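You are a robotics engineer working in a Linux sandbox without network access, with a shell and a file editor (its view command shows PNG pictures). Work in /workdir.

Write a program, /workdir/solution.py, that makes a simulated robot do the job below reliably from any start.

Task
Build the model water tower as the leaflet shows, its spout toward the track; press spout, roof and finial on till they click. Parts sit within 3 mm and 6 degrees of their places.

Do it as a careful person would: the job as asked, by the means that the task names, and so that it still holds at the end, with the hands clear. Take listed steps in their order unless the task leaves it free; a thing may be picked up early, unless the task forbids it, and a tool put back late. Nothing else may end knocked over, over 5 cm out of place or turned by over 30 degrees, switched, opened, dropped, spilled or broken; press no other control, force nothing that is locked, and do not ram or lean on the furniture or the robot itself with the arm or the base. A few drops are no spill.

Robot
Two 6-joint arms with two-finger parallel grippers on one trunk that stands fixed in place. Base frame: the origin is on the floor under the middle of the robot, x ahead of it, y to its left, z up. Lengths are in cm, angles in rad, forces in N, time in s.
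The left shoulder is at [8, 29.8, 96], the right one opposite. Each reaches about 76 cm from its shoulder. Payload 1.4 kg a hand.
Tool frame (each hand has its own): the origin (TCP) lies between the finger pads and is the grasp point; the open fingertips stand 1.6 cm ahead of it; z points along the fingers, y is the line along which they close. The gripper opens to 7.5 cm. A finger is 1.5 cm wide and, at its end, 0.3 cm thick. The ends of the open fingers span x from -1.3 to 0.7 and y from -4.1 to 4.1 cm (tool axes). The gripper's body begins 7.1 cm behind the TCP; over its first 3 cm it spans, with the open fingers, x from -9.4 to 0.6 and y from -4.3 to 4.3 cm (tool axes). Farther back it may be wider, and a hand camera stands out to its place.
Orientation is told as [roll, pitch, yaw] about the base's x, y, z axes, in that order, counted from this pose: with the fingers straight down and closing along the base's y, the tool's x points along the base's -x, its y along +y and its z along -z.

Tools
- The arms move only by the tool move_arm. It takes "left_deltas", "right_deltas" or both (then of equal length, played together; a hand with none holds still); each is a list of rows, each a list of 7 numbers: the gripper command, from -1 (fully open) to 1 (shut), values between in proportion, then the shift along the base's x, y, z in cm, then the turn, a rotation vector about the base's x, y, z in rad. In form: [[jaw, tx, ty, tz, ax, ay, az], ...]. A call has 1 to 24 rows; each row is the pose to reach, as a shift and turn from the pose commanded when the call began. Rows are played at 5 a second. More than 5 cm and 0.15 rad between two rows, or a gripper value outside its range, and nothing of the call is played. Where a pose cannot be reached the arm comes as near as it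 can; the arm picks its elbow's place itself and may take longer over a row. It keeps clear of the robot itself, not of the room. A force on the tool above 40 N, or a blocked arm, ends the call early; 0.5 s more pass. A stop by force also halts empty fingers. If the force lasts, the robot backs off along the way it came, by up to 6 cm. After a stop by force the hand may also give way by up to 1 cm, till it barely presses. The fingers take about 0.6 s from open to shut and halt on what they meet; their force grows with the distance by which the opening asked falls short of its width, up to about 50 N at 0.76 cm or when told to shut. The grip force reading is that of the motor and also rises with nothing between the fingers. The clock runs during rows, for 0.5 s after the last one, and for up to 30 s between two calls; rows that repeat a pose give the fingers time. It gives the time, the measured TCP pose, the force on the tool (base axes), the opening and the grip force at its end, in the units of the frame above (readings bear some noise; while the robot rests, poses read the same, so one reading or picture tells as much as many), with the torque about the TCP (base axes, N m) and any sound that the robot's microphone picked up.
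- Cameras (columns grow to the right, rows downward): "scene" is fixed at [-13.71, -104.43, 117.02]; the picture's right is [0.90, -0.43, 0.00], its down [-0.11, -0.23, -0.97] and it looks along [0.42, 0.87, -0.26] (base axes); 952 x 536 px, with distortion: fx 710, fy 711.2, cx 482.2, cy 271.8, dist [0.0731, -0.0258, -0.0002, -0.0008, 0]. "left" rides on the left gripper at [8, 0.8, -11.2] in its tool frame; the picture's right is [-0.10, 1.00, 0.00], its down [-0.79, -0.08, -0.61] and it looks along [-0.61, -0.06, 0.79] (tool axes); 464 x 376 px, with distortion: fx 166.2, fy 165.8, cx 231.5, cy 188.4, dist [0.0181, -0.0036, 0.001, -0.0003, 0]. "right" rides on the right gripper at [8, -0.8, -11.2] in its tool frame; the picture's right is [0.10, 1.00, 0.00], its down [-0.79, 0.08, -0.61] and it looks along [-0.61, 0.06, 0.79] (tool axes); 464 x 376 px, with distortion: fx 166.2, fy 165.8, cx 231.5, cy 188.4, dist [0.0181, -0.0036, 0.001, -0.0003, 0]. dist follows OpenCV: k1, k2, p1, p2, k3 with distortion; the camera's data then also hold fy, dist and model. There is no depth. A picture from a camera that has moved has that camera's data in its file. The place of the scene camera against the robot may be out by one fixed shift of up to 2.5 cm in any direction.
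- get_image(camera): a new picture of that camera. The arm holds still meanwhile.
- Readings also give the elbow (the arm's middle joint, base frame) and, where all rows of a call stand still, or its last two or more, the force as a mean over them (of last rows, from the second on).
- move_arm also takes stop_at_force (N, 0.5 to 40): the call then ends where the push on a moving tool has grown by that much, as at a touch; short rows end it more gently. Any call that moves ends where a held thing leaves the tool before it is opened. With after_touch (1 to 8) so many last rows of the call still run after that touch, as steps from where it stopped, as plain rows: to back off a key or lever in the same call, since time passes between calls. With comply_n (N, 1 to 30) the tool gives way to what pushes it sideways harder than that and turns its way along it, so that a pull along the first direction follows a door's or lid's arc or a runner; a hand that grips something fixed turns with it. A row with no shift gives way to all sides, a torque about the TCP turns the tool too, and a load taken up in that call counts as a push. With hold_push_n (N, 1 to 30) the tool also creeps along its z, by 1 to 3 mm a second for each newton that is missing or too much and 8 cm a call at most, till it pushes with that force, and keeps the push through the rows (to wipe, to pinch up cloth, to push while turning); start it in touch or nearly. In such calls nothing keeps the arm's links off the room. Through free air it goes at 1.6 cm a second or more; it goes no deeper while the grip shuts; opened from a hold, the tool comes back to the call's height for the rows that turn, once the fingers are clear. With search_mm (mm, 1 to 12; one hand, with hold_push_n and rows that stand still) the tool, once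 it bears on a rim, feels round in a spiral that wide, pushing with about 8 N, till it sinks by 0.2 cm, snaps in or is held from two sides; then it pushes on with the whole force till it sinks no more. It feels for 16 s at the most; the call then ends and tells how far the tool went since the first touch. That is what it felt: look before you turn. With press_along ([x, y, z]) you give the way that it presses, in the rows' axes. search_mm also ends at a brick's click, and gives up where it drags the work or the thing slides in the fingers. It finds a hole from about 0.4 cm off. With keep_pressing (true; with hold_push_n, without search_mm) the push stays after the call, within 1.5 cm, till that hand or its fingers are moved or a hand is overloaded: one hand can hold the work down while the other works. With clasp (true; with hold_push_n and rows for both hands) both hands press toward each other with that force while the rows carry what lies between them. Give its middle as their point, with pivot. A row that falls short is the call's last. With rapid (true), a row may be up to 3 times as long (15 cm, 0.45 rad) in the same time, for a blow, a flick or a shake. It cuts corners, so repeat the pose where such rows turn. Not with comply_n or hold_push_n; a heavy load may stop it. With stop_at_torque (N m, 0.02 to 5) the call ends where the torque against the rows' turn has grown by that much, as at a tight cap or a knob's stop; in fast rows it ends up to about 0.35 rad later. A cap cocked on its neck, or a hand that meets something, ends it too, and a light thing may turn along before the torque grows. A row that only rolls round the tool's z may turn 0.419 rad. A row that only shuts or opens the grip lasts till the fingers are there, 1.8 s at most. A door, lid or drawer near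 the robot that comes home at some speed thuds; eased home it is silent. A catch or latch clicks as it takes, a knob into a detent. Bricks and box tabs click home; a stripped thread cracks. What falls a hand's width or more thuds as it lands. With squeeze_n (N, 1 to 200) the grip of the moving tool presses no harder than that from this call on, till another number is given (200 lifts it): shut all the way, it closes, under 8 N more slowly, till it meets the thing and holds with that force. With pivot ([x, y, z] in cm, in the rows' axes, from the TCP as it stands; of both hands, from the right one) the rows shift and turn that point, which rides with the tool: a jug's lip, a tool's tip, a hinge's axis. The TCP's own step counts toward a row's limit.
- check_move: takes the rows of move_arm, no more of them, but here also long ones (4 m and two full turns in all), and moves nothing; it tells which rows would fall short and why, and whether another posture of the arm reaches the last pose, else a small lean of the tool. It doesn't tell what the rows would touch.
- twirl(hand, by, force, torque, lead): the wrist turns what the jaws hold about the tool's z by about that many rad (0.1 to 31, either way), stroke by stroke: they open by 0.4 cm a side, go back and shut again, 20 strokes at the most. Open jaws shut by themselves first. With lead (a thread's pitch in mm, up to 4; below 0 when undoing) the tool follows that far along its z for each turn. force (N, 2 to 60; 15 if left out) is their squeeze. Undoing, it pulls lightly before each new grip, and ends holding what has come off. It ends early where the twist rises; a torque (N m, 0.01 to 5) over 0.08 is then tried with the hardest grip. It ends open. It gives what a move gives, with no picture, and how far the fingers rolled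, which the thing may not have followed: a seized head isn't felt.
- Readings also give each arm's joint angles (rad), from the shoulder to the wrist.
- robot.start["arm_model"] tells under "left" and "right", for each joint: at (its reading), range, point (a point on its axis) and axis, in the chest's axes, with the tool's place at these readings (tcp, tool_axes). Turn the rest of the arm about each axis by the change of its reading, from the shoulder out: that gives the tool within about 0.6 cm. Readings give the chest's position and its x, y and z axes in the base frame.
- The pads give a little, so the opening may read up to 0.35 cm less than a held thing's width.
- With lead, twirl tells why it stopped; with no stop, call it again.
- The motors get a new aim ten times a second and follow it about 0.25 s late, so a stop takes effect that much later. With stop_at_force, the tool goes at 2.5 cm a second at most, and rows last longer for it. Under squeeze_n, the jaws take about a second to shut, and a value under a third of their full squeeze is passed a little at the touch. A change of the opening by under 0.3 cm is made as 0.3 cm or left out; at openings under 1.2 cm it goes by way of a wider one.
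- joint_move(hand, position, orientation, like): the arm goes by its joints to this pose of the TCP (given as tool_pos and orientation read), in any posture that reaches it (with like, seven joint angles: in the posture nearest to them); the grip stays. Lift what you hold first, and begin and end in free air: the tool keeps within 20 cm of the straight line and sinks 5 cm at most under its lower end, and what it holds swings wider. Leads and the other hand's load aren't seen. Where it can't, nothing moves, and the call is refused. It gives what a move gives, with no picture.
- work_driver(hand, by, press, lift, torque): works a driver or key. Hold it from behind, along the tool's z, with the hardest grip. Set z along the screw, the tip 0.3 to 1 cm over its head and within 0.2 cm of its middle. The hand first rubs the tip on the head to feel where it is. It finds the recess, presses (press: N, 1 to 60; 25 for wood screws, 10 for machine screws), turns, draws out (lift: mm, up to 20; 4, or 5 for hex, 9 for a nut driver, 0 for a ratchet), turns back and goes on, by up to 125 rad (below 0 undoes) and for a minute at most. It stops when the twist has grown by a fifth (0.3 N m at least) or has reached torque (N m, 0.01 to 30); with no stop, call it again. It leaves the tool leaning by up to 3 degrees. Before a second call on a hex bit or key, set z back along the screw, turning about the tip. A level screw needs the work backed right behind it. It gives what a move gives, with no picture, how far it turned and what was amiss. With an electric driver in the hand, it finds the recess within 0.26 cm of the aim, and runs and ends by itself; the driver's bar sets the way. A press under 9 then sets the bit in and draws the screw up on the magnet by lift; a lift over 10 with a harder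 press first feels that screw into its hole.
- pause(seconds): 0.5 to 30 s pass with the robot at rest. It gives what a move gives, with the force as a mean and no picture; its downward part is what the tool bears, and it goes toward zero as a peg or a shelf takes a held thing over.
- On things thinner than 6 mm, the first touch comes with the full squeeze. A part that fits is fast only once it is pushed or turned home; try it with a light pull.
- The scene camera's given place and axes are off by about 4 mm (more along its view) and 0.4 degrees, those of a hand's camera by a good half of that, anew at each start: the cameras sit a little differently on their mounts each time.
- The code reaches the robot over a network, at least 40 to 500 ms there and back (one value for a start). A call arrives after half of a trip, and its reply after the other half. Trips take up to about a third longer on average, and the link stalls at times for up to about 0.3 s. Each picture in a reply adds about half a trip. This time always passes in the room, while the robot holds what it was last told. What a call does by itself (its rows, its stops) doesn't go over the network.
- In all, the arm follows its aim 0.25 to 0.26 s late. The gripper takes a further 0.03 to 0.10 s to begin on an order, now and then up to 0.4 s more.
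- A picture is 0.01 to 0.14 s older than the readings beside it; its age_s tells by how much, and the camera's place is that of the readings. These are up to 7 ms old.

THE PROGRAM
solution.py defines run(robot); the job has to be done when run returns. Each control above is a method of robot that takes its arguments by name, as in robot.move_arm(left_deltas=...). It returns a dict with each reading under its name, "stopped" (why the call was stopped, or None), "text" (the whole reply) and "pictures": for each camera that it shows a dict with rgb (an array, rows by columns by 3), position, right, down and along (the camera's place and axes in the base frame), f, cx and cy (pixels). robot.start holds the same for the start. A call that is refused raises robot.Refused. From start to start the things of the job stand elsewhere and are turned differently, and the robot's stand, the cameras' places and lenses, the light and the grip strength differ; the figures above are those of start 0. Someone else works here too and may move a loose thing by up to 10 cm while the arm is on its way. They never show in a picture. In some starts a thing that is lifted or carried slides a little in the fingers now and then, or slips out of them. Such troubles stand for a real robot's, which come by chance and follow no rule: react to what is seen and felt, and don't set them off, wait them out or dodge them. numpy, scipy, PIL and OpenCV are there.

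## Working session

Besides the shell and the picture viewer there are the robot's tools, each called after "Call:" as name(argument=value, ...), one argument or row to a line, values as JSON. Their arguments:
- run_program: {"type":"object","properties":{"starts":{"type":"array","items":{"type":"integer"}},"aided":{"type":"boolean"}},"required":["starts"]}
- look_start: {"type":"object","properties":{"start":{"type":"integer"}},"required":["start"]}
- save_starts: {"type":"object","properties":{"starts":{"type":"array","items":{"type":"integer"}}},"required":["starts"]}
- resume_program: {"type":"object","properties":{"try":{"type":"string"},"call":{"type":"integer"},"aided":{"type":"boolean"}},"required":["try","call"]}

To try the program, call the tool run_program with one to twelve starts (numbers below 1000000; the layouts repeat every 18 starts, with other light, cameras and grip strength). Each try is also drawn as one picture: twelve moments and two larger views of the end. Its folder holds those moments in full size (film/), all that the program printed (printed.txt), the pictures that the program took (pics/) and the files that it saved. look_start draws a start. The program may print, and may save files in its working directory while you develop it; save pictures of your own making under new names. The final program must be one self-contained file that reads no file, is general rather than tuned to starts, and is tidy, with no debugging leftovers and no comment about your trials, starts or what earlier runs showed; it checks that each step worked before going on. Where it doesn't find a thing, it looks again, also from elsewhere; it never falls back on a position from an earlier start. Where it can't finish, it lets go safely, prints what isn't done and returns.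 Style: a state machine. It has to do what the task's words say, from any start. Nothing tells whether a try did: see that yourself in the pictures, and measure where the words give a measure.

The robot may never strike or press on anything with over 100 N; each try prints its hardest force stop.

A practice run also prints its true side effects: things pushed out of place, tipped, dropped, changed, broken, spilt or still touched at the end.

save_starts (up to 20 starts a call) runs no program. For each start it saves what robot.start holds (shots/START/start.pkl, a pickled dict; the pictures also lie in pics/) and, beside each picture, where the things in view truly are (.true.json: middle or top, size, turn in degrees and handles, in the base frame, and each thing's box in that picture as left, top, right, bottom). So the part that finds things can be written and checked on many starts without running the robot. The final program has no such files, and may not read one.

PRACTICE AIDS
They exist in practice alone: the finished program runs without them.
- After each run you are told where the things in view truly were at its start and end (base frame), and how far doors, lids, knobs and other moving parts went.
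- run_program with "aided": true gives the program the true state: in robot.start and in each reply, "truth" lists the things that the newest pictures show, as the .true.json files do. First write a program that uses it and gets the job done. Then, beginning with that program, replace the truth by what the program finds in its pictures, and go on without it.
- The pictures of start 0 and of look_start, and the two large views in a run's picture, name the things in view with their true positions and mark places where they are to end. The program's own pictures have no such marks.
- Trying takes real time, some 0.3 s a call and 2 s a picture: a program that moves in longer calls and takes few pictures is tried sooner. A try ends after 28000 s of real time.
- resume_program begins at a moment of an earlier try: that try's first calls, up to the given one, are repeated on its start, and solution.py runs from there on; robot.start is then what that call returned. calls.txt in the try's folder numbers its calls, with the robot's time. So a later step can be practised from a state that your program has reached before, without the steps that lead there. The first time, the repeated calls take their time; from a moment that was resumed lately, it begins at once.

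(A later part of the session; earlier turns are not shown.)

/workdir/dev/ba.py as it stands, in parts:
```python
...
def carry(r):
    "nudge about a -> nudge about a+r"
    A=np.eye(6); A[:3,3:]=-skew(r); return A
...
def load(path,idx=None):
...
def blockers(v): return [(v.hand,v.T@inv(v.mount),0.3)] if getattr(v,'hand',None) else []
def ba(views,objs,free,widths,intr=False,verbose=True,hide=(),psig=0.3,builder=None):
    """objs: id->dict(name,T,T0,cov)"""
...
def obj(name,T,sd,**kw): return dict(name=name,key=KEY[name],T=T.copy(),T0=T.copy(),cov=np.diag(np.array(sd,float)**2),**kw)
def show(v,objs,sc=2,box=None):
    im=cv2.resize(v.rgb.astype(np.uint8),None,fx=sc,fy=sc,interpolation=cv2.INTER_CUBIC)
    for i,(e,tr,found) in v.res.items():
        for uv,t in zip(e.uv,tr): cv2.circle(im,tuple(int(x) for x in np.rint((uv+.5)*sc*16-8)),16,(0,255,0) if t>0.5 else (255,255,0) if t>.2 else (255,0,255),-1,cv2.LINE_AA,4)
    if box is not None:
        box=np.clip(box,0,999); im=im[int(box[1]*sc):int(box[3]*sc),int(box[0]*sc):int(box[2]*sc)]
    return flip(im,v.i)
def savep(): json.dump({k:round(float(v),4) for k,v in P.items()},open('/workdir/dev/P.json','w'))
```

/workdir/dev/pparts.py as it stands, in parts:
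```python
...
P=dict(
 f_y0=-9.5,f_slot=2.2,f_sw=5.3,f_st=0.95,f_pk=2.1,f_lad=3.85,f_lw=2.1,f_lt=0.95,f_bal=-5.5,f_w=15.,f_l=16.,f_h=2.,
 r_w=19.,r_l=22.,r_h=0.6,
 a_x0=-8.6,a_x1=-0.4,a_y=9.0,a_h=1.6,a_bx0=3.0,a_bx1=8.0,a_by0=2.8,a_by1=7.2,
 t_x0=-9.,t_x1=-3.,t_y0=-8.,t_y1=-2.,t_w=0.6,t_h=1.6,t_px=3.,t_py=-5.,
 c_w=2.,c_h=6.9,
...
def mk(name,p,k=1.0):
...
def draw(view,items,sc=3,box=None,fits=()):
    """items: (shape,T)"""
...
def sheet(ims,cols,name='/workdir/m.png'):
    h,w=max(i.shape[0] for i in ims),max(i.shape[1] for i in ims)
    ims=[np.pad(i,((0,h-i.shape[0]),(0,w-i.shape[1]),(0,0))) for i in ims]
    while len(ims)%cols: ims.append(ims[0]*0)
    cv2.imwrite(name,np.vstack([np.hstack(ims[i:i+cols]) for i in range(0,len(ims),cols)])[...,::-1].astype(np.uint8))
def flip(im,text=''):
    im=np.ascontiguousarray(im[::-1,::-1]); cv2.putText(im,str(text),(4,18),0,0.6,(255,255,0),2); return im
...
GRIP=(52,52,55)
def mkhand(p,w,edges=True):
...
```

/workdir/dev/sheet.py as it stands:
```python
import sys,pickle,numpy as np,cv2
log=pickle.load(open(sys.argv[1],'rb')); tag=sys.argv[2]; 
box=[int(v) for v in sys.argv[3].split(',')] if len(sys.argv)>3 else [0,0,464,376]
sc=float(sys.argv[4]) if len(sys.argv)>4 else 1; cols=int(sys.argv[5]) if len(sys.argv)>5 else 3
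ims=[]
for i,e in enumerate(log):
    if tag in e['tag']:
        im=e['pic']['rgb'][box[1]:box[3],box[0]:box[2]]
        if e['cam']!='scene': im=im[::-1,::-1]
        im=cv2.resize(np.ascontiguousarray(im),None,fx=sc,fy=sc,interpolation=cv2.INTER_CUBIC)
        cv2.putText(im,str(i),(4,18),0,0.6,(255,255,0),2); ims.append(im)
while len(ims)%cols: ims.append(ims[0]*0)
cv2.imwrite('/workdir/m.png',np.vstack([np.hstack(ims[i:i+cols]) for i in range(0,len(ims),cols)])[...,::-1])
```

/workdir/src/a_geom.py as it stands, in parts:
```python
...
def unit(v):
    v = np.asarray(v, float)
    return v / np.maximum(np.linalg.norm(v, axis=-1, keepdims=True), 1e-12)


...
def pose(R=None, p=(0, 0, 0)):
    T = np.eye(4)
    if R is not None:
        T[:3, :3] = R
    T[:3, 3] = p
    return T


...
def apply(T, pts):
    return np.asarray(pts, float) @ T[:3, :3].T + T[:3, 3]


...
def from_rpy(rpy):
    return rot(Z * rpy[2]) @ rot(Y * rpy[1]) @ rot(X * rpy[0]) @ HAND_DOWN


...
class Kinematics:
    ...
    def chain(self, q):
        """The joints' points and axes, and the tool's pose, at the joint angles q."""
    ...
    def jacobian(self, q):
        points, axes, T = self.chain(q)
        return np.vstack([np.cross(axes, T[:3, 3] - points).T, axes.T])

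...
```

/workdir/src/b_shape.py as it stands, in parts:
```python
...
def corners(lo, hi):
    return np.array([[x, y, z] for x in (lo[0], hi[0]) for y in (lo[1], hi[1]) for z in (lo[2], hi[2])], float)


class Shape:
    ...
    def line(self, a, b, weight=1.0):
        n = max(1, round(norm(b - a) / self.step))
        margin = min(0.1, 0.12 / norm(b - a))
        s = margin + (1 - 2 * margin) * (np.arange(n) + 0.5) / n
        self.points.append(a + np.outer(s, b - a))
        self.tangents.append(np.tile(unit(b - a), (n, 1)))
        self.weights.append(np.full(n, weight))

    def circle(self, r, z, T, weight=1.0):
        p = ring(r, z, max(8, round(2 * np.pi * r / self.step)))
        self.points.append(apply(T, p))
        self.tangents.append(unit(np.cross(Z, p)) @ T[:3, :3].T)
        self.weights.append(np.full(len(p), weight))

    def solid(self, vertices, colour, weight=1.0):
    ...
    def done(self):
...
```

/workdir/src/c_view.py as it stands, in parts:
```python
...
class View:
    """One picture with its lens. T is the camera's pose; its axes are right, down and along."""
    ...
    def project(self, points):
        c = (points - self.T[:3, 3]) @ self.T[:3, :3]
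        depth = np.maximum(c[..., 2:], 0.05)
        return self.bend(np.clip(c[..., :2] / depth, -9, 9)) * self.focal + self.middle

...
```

```bash
cd /workdir/dev; cat > t9.py <<'E'
from ba import *
vs,objs=pickle.load(open('ba6.pkl','rb'))
d=pickle.load(open('/workdir/shots/4/start.pkl','rb')); chest=pose(np.array(d['chest axes']).T,d['chest position'])
def basis(k,q,kind):
    pts,ax,T=k.chain(q); J=k.jacobian(q); cols=[];sd=[];nm=[]
    def add(c,s,n): cols.append(c); sd.append(s); nm.append(n)
    for j in range(6): add(J[:,j],0.03,'q%d'%j)
    R=T[:3,:3]
    for i in range(3): add(np.r_[np.eye(3)[i],0,0,0],1.,'base%d'%i)
    for i in range(3): add(np.r_[R[:,i],0,0,0],.3,'tool%d'%i)
    for i in range(3): add(np.r_[0,0,0,R[:,i]],.005,'toolr%d'%i)
    if 'b' in kind:
        for i in range(3): add(np.r_[np.cross(np.eye(3)[i],T[:3,3]-pts[0]),np.eye(3)[i]],0.005,'baser%d'%i)
    if 's' in kind:
        c=apply(T,[-4,0,-10])
        for j in (1,2,3,4): add(J[:,j]*(np.cross(c-pts[j],-Z)@ax[j])/20,0.01,'sag%d'%j)
    if 'p' in kind:
        out=np.cross(ax[1],Z)
        add(np.r_[out,0,0,0],1.,'out'); add(np.r_[ax[1],0,0,0],1.,'side')
    if 'l' in kind:
        for j in (1,2,3): add(np.r_[unit(pts[j+1]-pts[j]),0,0,0],.3,'len%d'%j)
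    if 'r' in kind:
        for j in range(6): add(np.r_[0,0,0,ax[j]],0.03,'r%d'%j)
    return np.array(cols).T,np.array(sd),nm
for h in ('left','right'):
    k=Kinematics(d['arm_model'][h],chest)
    V=[v for v in vs if v.e['hand']==h and v.i!=47]
    for kind in ('','s','p','sp','spl','r','sr','bsplr'):
        A=[];b=[];W=[]
        for v in V:
            B,sd,nm=basis(k,v.e['q'],kind); Tt=v.T@inv(v.mount); g=gap(v.e['T'],Tt)
            C=carry(Tt[:3,3]-v.T[:3,3]); cov=C@v.post@C.T*1+np.diag([.04]*3+[.002]*3)**2
            L=np.linalg.inv(np.linalg.cholesky(cov)); A.append(L@B); b.append(L@g); W.append((B,g))
        A=np.vstack(A);b=np.concatenate(b); x=np.linalg.solve(A.T@A+np.diag(sd**-2.),A.T@b)
        res=np.array([g-B@x for B,g in W]); print(h,kind,'chi',((A@x-b)**2).mean().round(2),'res',res[:,:3].std(0),np.degrees(res[:,3:]).std(0))
        if kind in('sp','sr',''): print('   ',' '.join('%s=%.3f'%z for z in zip(nm,x)))
E
python t9.py
```

```text
left  chi 2.46 res [0.052 0.071 0.092] [0.219 0.207 0.115]
    q0=-0.002 q1=-0.001 q2=0.005 q3=-0.054 q4=-0.006 q5=0.002 base0=-1.046 base1=0.129 base2=0.215 tool0=0.184 tool1=0.212 tool2=-0.188 toolr0=0.001 toolr1=-0.003 toolr2=-0.000
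left s chi 2.3 res [0.046 0.067 0.093] [0.217 0.19  0.117]
left p chi 2.37 res [0.045 0.068 0.093] [0.221 0.204 0.116]
left sp chi 2.23 res [0.037 0.066 0.093] [0.219 0.189 0.118]
    q0=-0.004 q1=0.003 q2=-0.006 q3=-0.056 q4=-0.006 q5=-0.000 base0=-1.014 base1=0.187 base2=0.365 tool0=0.175 tool1=0.222 tool2=-0.086 toolr0=0.001 toolr1=-0.003 toolr2=-0.000 sag1=-0.002 sag2=0.010 sag3=-0.000 sag4=0.007 out=-0.043 side=-0.160
left spl chi 2.21 res [0.042 0.065 0.091] [0.221 0.184 0.118]
left r chi 2.14 res [0.047 0.069 0.079] [0.22  0.209 0.118]
left sr chi 1.98 res [0.04  0.066 0.079] [0.22  0.185 0.12 ]
    q0=-0.004 q1=-0.002 q2=-0.002 q3=-0.060 q4=-0.016 q5=-0.005 base0=-1.042 base1=0.215 base2=0.365 tool0=0.188 tool1=0.209 tool2=-0.060 toolr0=0.002 toolr1=-0.004 toolr2=-0.000 sag1=-0.000 sag2=0.010 sag3=0.000 sag4=0.009 r0=-0.001 r1=0.001 r2=0.001 r3=0.001 r4=0.011 r5=0.004
left bsplr chi 1.23 res [0.036 0.066 0.035] [0.205 0.153 0.107]
right  chi 1.55 res [0.048 0.055 0.071] [0.172 0.154 0.092]
    q0=-0.002 q1=0.004 q2=-0.002 q3=0.011 q4=0.003 q5=0.010 base0=0.298 base1=0.031 base2=-0.004 tool0=-0.053 tool1=0.310 tool2=-0.021 toolr0=-0.002 toolr1=0.001 toolr2=-0.000
right s chi 1.12 res [0.054 0.051 0.051] [0.142 0.147 0.096]
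right p chi 1.13 res [0.05  0.052 0.055] [0.17  0.147 0.096]
right sp chi 1.05 res [0.053 0.054 0.048] [0.155 0.136 0.097]
    q0=0.001 q1=-0.007 q2=-0.009 q3=0.024 q4=0.004 q5=0.014 base0=0.425 base1=-0.022 base2=-0.419 tool0=-0.129 tool1=0.301 tool2=-0.077 toolr0=-0.003 toolr1=0.000 toolr2=0.000 sag1=0.005 sag2=-0.003 sag3=0.008 sag4=0.003 out=-0.227 side=-0.054
right spl chi 0.97 res [0.034 0.056 0.047] [0.152 0.134 0.096]
right r chi 1.21 res [0.048 0.054 0.057] [0.167 0.149 0.099]
right sr chi 1.02 res [0.054 0.051 0.046] [0.147 0.138 0.099]
    q0=-0.004 q1=-0.009 q2=-0.001 q3=0.026 q4=-0.002 q5=0.014 base0=0.392 base1=0.024 base2=-0.315 tool0=-0.095 tool1=0.286 tool2=-0.082 toolr0=-0.003 toolr1=0.000 toolr2=0.000 sag1=0.006 sag2=-0.006 sag3=0.011 sag4=0.003 r0=0.008 r1=-0.002 r2=-0.002 r3=-0.002 r4=0.007 r5=0.001
right bsplr chi 0.6 res [0.031 0.049 0.04 ] [0.088 0.105 0.091]
```

```bash
cd /workdir/dev; cat > t10.py <<'E'
from ba import *
vs0,objs=pickle.load(open('ba6.pkl','rb'))
print({k:o['name'] for k,o in objs.items()})
vs=[v for v in load('/workdir/runs/006_start4/log.pkl') if v.e['tag']=='small']
d=pickle.load(open('/workdir/shots/4/start.pkl','rb')); chest=pose(np.array(d['chest axes']).T,d['chest position'])
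k=Kinematics(d['arm_model']['right'],chest)
F=[o for o in objs.values() if o['name']=='footing'][0]; s=mk('footing',P)
prev=None
for v in vs:
    v.middle=v.middle-0.45
    f=Fit(v,s,F['T'],np.diag([.5,.5,.5,.02,.02,.02])**2,[],blockers(v),rng)
    if prev is None: prev=f.T; q0=v.e['q']
    print(v.i,gap(prev,f.T)[:3].round(3),np.degrees(gap(prev,f.T)[3:]).round(2),round(f.match,2),(v.e['q']-q0).round(3),np.sqrt(np.diag(np.linalg.inv(f.info)))[:3], gap(v.e['T']@vs[0].mount,v.T)[:3])
print(vs[0].e['pic']['position'],vs[0].e['pic']['right'],vs[0].e['pic'].keys())
E
python t10.py
```

```text
{'f': 'footing', 'a': 'trestle rack', 't': 'tank rack', 'c': 'casing', 'b1': 'bent', 'b2': 'bent', 'l': 'ladder', 'p': 'platform', 'k': 'tank', 'o': 'roof', 'n': 'finial', 's': 'spout'}
12 [0. 0. 0.] [0. 0. 0.] 0.84 [0. 0. 0. 0. 0. 0.] [0.005 0.003 0.01 ] [0. 0. 0.]
13 [0.    0.001 0.002] [-0.01 -0.01  0.  ] 0.84 [0. 0. 0. 0. 0. 0.] [0.005 0.003 0.01 ] [0. 0. 0.]
14 [-0.007  0.005 -0.002] [ 0.02 -0.    0.01] 0.84 [0. 0. 0. 0. 0. 0.] [0.005 0.003 0.01 ] [0. 0. 0.]
15 [0.031 0.017 0.005] [ 0.02 -0.02  0.  ] 0.84 [ 0.     0.005 -0.007  0.001  0.     0.   ] [0.006 0.003 0.01 ] [0.018 0.012 0.   ]
16 [ 0.023 -0.022  0.007] [ 0.01  0.01 -0.01] 0.84 [-0.006  0.011 -0.018  0.005  0.    -0.005] [0.006 0.003 0.01 ] [0.014 0.005 0.021]
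17 [-0.065  0.15   0.02 ] [ 0.07 -0.02  0.25] 0.84 [ 0.     0.007 -0.006  0.003  0.    -0.004] [0.005 0.003 0.01 ] [ 0.025  0.042 -0.007]
18 [-0.055  0.128  0.041] [ 0.04 -0.07  0.24] 0.85 [ 0.005 -0.002  0.007  0.     0.001  0.002] [0.005 0.003 0.01 ] [ 0.032 -0.007  0.013]
19 [-0.057  0.099  0.012] [ 0.07 -0.02  0.21] 0.84 [ 0.005  0.002 -0.004  0.001  0.001  0.002] [0.005 0.003 0.01 ] [-0.006 -0.014  0.01 ]
20 [-0.06   0.105  0.017] [ 0.06 -0.04  0.22] 0.84 [ 0.005  0.004 -0.004  0.001  0.001  0.002] [0.005 0.003 0.01 ] [0.004 0.006 0.03 ]
21 [-0.058  0.124 -0.035] [ 0.02 -0.06  0.22] 0.84 [ 0.01   0.011 -0.016  0.003  0.001  0.005] [0.006 0.003 0.01 ] [-0.069  0.083 -0.036]
22 [0.049 0.013 0.053] [ 0.12 -0.05 -0.05] 0.83 [ 0.005  0.007 -0.006  0.003  0.001  0.003] [0.005 0.003 0.01 ] [ 0.011 -0.003  0.007]
23 [0.018 0.001 0.045] [ 0.02 -0.04 -0.03] 0.85 [-0.002  0.     0.003  0.     0.    -0.002] [0.005 0.003 0.01 ] [-0.002  0.017  0.003]
24 [-0.025  0.11   0.04 ] [ 0.03 -0.04  0.17] 0.84 [ 0.001  0.    -0.002  0.003  0.001  0.   ] [0.005 0.003 0.01 ] [ 0.022  0.017 -0.003]
25 [-0.031  0.063  0.028] [ 0.11 -0.06  0.13] 0.84 [ 0.003  0.    -0.004  0.005  0.001  0.   ] [0.005 0.003 0.01 ] [ 0.022 -0.043  0.037]
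26 [-0.032  0.13   0.042] [ 0.11 -0.04  0.21] 0.84 [ 0.003 -0.007 -0.007  0.015  0.001  0.   ] [0.005 0.003 0.01 ] [0.016 0.013 0.028]
27 [-0.018  0.092  0.012] [ 0.04 -0.02  0.14] 0.84 [ 0.001 -0.002 -0.004  0.007  0.001  0.   ] [0.005 0.003 0.01 ] [0.03  0.028 0.007]
28 [-0.047  0.097 -0.   ] [-0.03 -0.01  0.19] 0.84 [0.003 0.002 0.001 0.    0.001 0.   ] [0.005 0.003 0.01 ] [0.018 0.021 0.019]
29 [0.034 0.033 0.016] [ 0.07 -0.02  0.05] 0.84 [ 0.    -0.003 -0.009  0.014  0.    -0.002] [0.005 0.003 0.01 ] [ 0.031  0.019 -0.002]
30 [-0.002  0.082  0.003] [-0.02 -0.06  0.08] 0.84 [ 0.005 -0.021  0.029 -0.006 -0.002  0.   ] [0.005 0.003 0.01 ] [ 0.026  0.025 -0.043]
31 [-0.037  0.072  0.014] [ 0.05 -0.    0.18] 0.84 [ 0.01   0.023 -0.028  0.008  0.003  0.007] [0.006 0.003 0.01 ] [ 0.002 -0.015  0.016]
32 [0.004 0.056 0.01 ] [ 0.08 -0.03  0.08] 0.84 [-0.006  0.025 -0.016 -0.004 -0.002 -0.009] [0.005 0.003 0.01 ] [0.057 0.022 0.016]
[ 26.81 -14.9   91.74] [-0.708  0.706 -0.033] dict_keys(['position', 'right', 'down', 'along', 'f', 'cx', 'cy', 'fy', 'dist', 'model', 'age_s', 'rgb'])
```

```bash
cd /workdir/dev; cat > t11.py <<'E'
from ba import *
vs=[]
for s in list(range(20))+[22,34,36]:
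    d=pickle.load(open(f'/workdir/shots/{s}/start.pkl','rb'))
    for h in ('left','right'):
        v=View(d['pictures'][h]); T=pose(from_rpy(d[h+'_orientation']),d[h+'_tool_pos']); v.T=inv(T)@v.T; v.w=d[h+'_grip_width']; v.i='%d%s'%(s,h[0]); vs.append(v)
print(vs[0].T,vs[1].T, np.std([v.T for v in vs[::2]],0))
ims=[]
for v in vs[:12]:
    im=draw(v,[(mkhand(P,v.w),np.eye(4))],3,[150,160,314,300]) if 0 else cv2.resize(np.clip(v.rgb[160:300,140:324]*1.5,0,255).astype(np.uint8),None,fx=2.6,fy=2.6,interpolation=cv2.INTER_CUBIC)
    ims.append(flip(im,v.i))
sheet(ims,4)
pickle.dump(vs,open('hv.pkl','wb'))
E
python t11.py; python sheet.py /workdir/runs/006_start4/log.pkl jaw 120,150,344,376 2.5 3; cp ../m.png ../m1.png; python t11.py >/dev/null
```

```text
[[ -0.097  -0.788  -0.608   7.935]
 [  0.995  -0.077  -0.06    0.734]
 [  0.     -0.611   0.791 -11.178]
 [  0.      0.      0.      1.   ]] [[  0.1    -0.787  -0.608   8.035]
 [  0.995   0.078   0.061  -0.813]
 [ -0.001  -0.611   0.791 -11.149]
 [  0.      0.      0.      1.   ]] [[0.001 0.    0.001 0.021]
 [0.    0.001 0.001 0.029]
 [0.001 0.001 0.    0.018]
 [0.    0.    0.    0.   ]]
```

View /workdir/m.png

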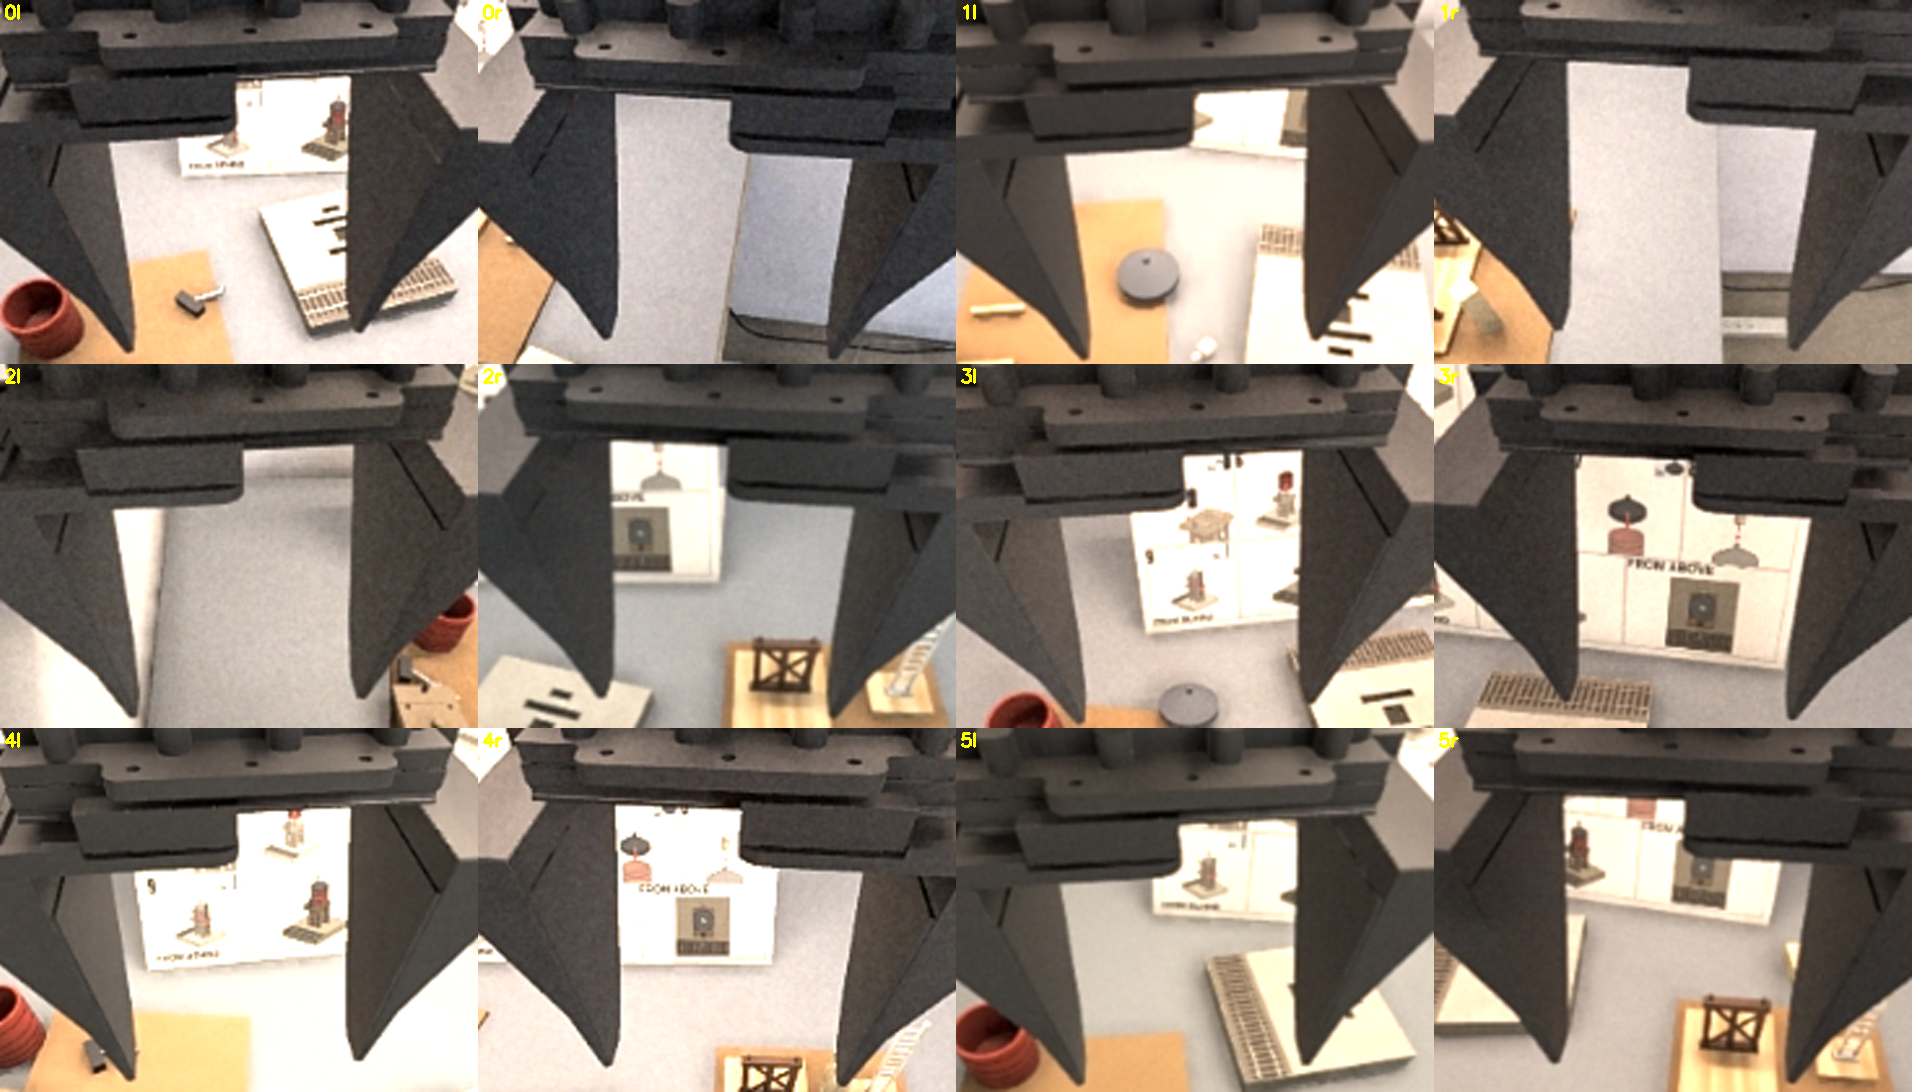

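View /workdir/m1.png

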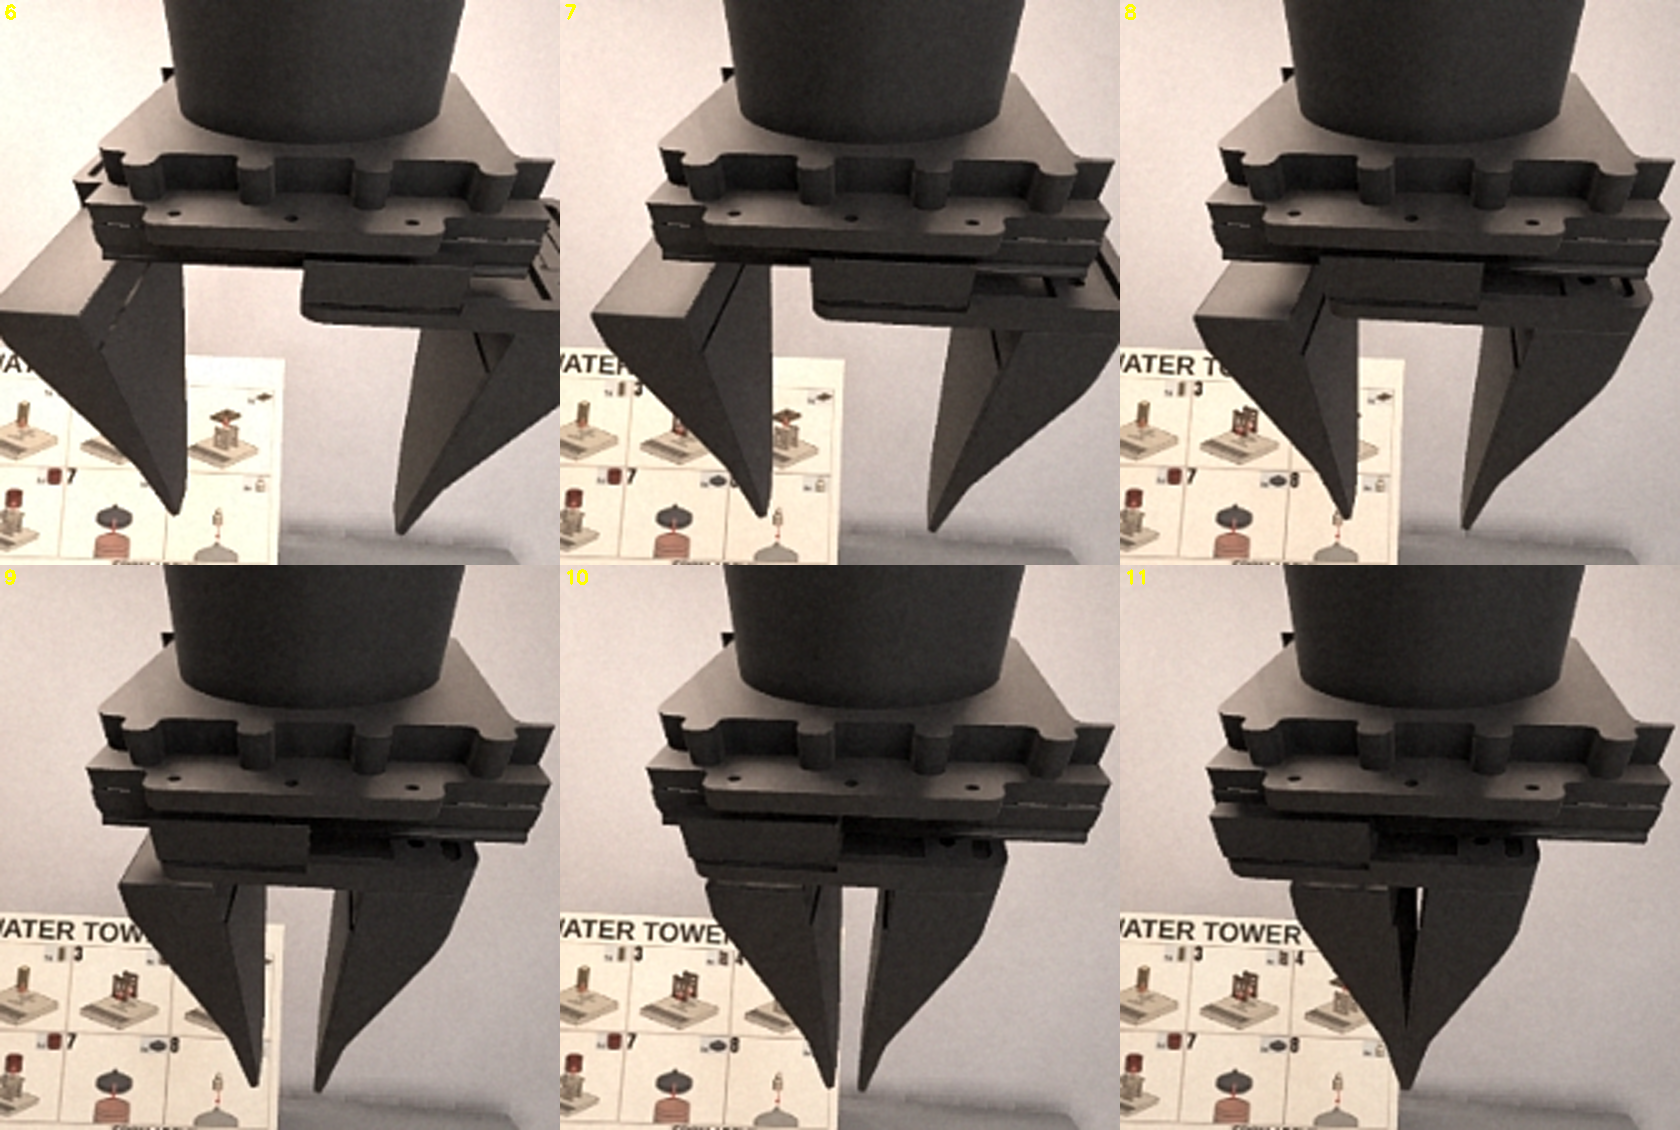

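```bash
cd /workdir/dev; cat > t12.py <<'E'
from ba import *
import ba as B
vs=[];objs={}
def addv(pic,T,w,i):
    v=View(pic); v.middle=v.middle-0.45; v.i=i; v.T0=v.T.copy(); v.cov=np.diag([1e-4]*6)**2; v.f0=v.focal.copy(); v.m0=v.middle.copy(); v.objs=[i]
    objs[i]=obj('hand',T,[.22]*3+[.004]*3,arg=w,run=i); vs.append(v)
for s in list(range(20))+[22,34,36]:
    d=pickle.load(open(f'/workdir/shots/{s}/start.pkl','rb'))
    for h in ('left','right'):
        addv(d['pictures'][h],pose(from_rpy(d[h+'_orientation']),d[h+'_tool_pos']),d[h+'_grip_width'],'%d%s'%(s,h[0]))
for j,e in enumerate(pickle.load(open('/workdir/runs/006_start4/log.pkl','rb'))):
    if e['tag']=='jaw': addv(e['pic'],e['T'],e['w'],'j%d'%j)
for k,v in dict(g_xbm=-1.0,g_tm=0.42,g_t1=0.62).items(): P.setdefault(k,v)
def hand(o,p):
    class O: pass
    q=O(); q.__dict__.update(p); p=q; s=Shape(0.25); h=o['arg']/2
    for i in (-1,1):
        def sec(z,xb,yi,yo): return [[p.g_xf,i*(h+yi),z],[xb,i*(h+yi),z],[p.g_xf,i*(h+yo),z],[xb,i*(h+yo),z]]
        a=sec(p.g_tz,p.g_xb,p.g_i0,p.g_t0); b=sec(0,p.g_xb1,p.g_i1,p.g_t1); c=sec(-2.85,p.g_xb2,p.g_i2,p.g_t2)
        s.solid(np.array(a+b),GRIP,0).solid(np.array(b+c),GRIP,0)
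        a,b,c=map(np.array,(a,b,c))
        for u,v in ((a[1],b[1]),(b[1],c[1]),(a[2],b[2]),(b[2],c[2]),(a[0],a[2]),(a[0],a[1])): s.line(u,v)
        s.solid(np.array(list(c)+sec(-4.6,-9.3,0.3,3.2)+sec(-6,-9.3,0.3,3.2)),GRIP,0)
    s.box((-9.4,1.2),8.8,(-8.2,-4.6),GRIP,0)
    return s.done()
for v in vs:
    o=objs[v.i]; f=Fit(v,hand(o,P),o['T0'],o['cov'],[],[],rng); o['T']=f.T
ba(vs,objs,[],[2,1],builder=hand)
ba(vs,objs,['g_tz','g_xf','g_xb','g_xb1','g_xb2','g_t0','g_t1','g_t2','g_i0','g_i1','g_i2'],[1.5,1.5,1,1,1,.7,.7,.7,.7],builder=hand,psig=0.2)
G=np.array([np.r_[gap(o['T0'],o['T'])[:3]@o['T0'][:3,:3],gap(o['T0'],o['T'])[3:]] for o in objs.values()])
print(G[:46:2].mean(0),G[1:46:2].mean(0),G[:46].std(0)); print(G[46:])
sheet([show(v,objs,4,[165,155,300,260]) for v in vs[:6]+vs[-6:]],3)
savep()
E
cp P.json P0.json; python t12.py
```

```text
{'hand': '0.76 rms 0.48'}

{'hand': '0.91 rms 0.17'}
g_tz=2.587(0.020) g_xf=0.224(0.034) g_xb=-0.983(0.038) g_xb1=-2.920(0.052) g_xb2=-4.912(0.179) g_t0=0.484(0.009) g_t1=0.908(0.012) g_t2=2.071(0.015) g_i0=0.187(0.008) g_i1=0.166(0.010) g_i2=0.374(0.050)
[ 0.015 -0.082 -0.47   0.001  0.    -0.   ] [-0.046  0.009 -0.408 -0.001  0.     0.   ] [0.213 0.152 0.214 0.002 0.001 0.001]
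[[ 0.189 -0.177 -0.611 -0.003  0.    -0.001]
 [ 0.094 -0.17  -0.482 -0.003  0.001  0.001]
 [-0.143 -0.145 -0.087 -0.003  0.003 -0.002]
 [-0.601 -0.111  0.599 -0.004  0.005 -0.002]
 [-0.613 -0.122  0.357 -0.006 -0.    -0.009]
 [-0.699 -0.136 -0.012 -0.006 -0.003 -0.009]]
```

View /workdir/m.png

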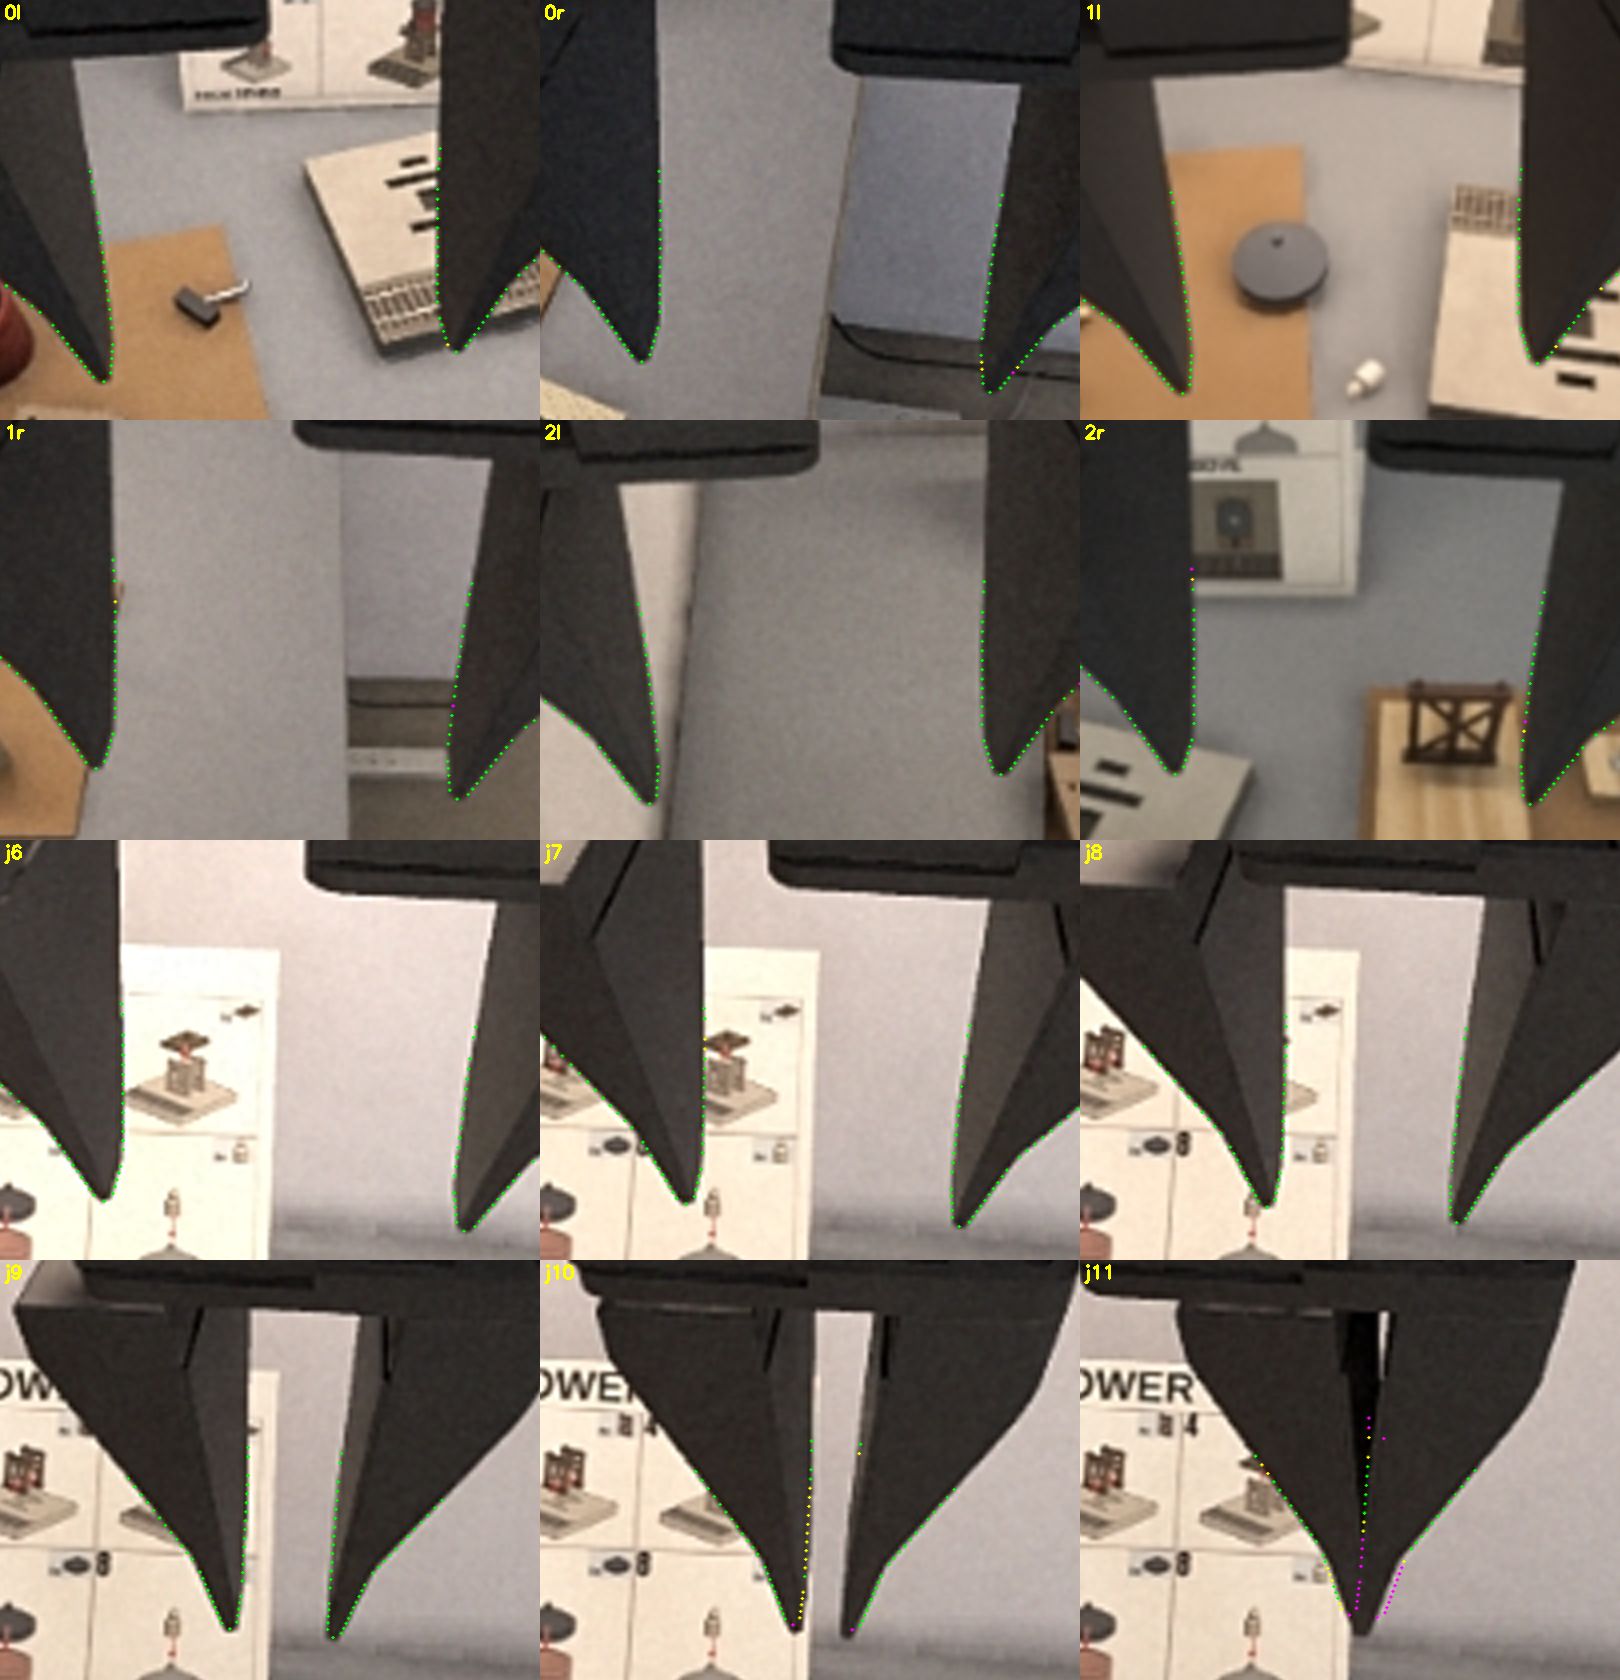

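```bash
cd /workdir/dev; cp P0.json P.json; python - <<'E'
import re
s=open('t12.py').read()
s=s.replace("dict(g_xbm=-1.0,g_tm=0.42,g_t1=0.62)","dict(g_z1=-0.7,g_zb=0.3,g_xf1=0.62)")
s=s.replace("""        a=sec(p.g_tz,p.g_xb,p.g_i0,p.g_t0); b=sec(0,p.g_xb1,p.g_i1,p.g_t1); c=sec(-2.85,p.g_xb2,p.g_i2,p.g_t2)""",
"""        a=sec(p.g_tz,p.g_xb,p.g_i0,p.g_t0); b=sec(p.g_z1,p.g_xb1,p.g_i1,p.g_t1); c=sec(-2.85,p.g_xb2,p.g_i2,p.g_t2)""")
s=s.replace("['g_tz','g_xf','g_xb','g_xb1','g_xb2','g_t0','g_t1','g_t2','g_i0','g_i1','g_i2'],[1.5,1.5,1,1,1,.7,.7,.7,.7]","['g_tz','g_z1','g_xb','g_xb1','g_t0','g_t1','g_t2','g_i1','g_i2'],[1.5,1.5,1,1,1,.7,.7,.7,.7]")
s=s.replace("for v in vs:\n    o=objs","P.update(g_xb1=-2.7,g_t1=0.75)\nfor v in vs:\n    o=objs")
open('t12.py','w').write(s)
E
python t12.py
```

```text
{'hand': '0.79 rms 0.44'}

{'hand': '0.93 rms 0.15'}
g_tz=1.507(0.031) g_z1=-1.143(0.036) g_xb=-0.564(0.014) g_xb1=-2.783(0.046) g_t0=0.259(0.005) g_t1=0.735(0.006) g_t2=1.448(0.015) g_i1=0.037(0.009) g_i2=0.150(0.200)
[-0.002 -0.043 -0.031  0.     0.    -0.   ] [-0.061 -0.027  0.032 -0.    -0.     0.   ] [0.204 0.139 0.206 0.001 0.001 0.001]
[[ 0.167 -0.205 -0.161 -0.002  0.    -0.001]
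 [ 0.19  -0.205 -0.224 -0.003 -0.     0.002]
 [ 0.161 -0.198 -0.16  -0.003  0.    -0.001]
 [ 0.218 -0.202 -0.269 -0.003  0.001 -0.   ]
 [ 0.23  -0.195 -0.277 -0.001  0.    -0.   ]
 [-0.26  -0.166  0.186 -0.001 -0.002  0.001]]
```

```bash
cd /workdir/dev; cat > t13.py <<'E'
from ba import *
ims=[]
def spheres(k,q):
    p,a,T=k.chain(q); out=[]
    for s in np.linspace(0,1,7): out.append((p[1]+(p[2]-p[1])*s,4.2))
    up=np.cross(unit(p[3]-p[2]),a[1]); up*=np.sign(up[2])
    e=p[2]+up*5
    for s in np.linspace(0.1,1,7): out.append((e+(p[3]-e)*s,3.9))
    w=apply(T,k.wrist_in_tool); 
    out+= [(w,3.6),((w+p[3])/2,3.4),(w+a[4]*4.8,3.6),((p[3]+w)/2+a[4]*4,3.2)]
    return out,T
for s in (0,13,8,3):
    d=pickle.load(open(f'/workdir/shots/{s}/start.pkl','rb')); chest=pose(np.array(d['chest axes']).T,d['chest position'])
    v=View(d['pictures']['scene']); im=v.rgb.astype(np.uint8).copy()
    k=Kinematics(d['arm_model']['right'],chest); sp,T=spheres(k,np.array(d['right_joint angles'])[REAL_JOINTS])
    for c,r in sp:
        uv=v.project(c); cv2.circle(im,tuple(int(x) for x in uv),int(r*v.focal[0]/((c-v.T[:3,3])@v.T[:3,2])),(0,255,0),1)
    for uv in v.project(apply(T,mkhand(P,7.5).vertices)): cv2.circle(im,tuple(int(x) for x in uv),1,(255,255,0),-1)
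    for uv in v.project(apply(T,corners((7.8,-1.8,-12.7),(9.8,.2,-10.7)))): cv2.circle(im,tuple(int(x) for x in uv),1,(255,0,255),-1)
    ims.append(im)
sheet(ims,2)
E
python t13.py
```

```text
(no output)
```

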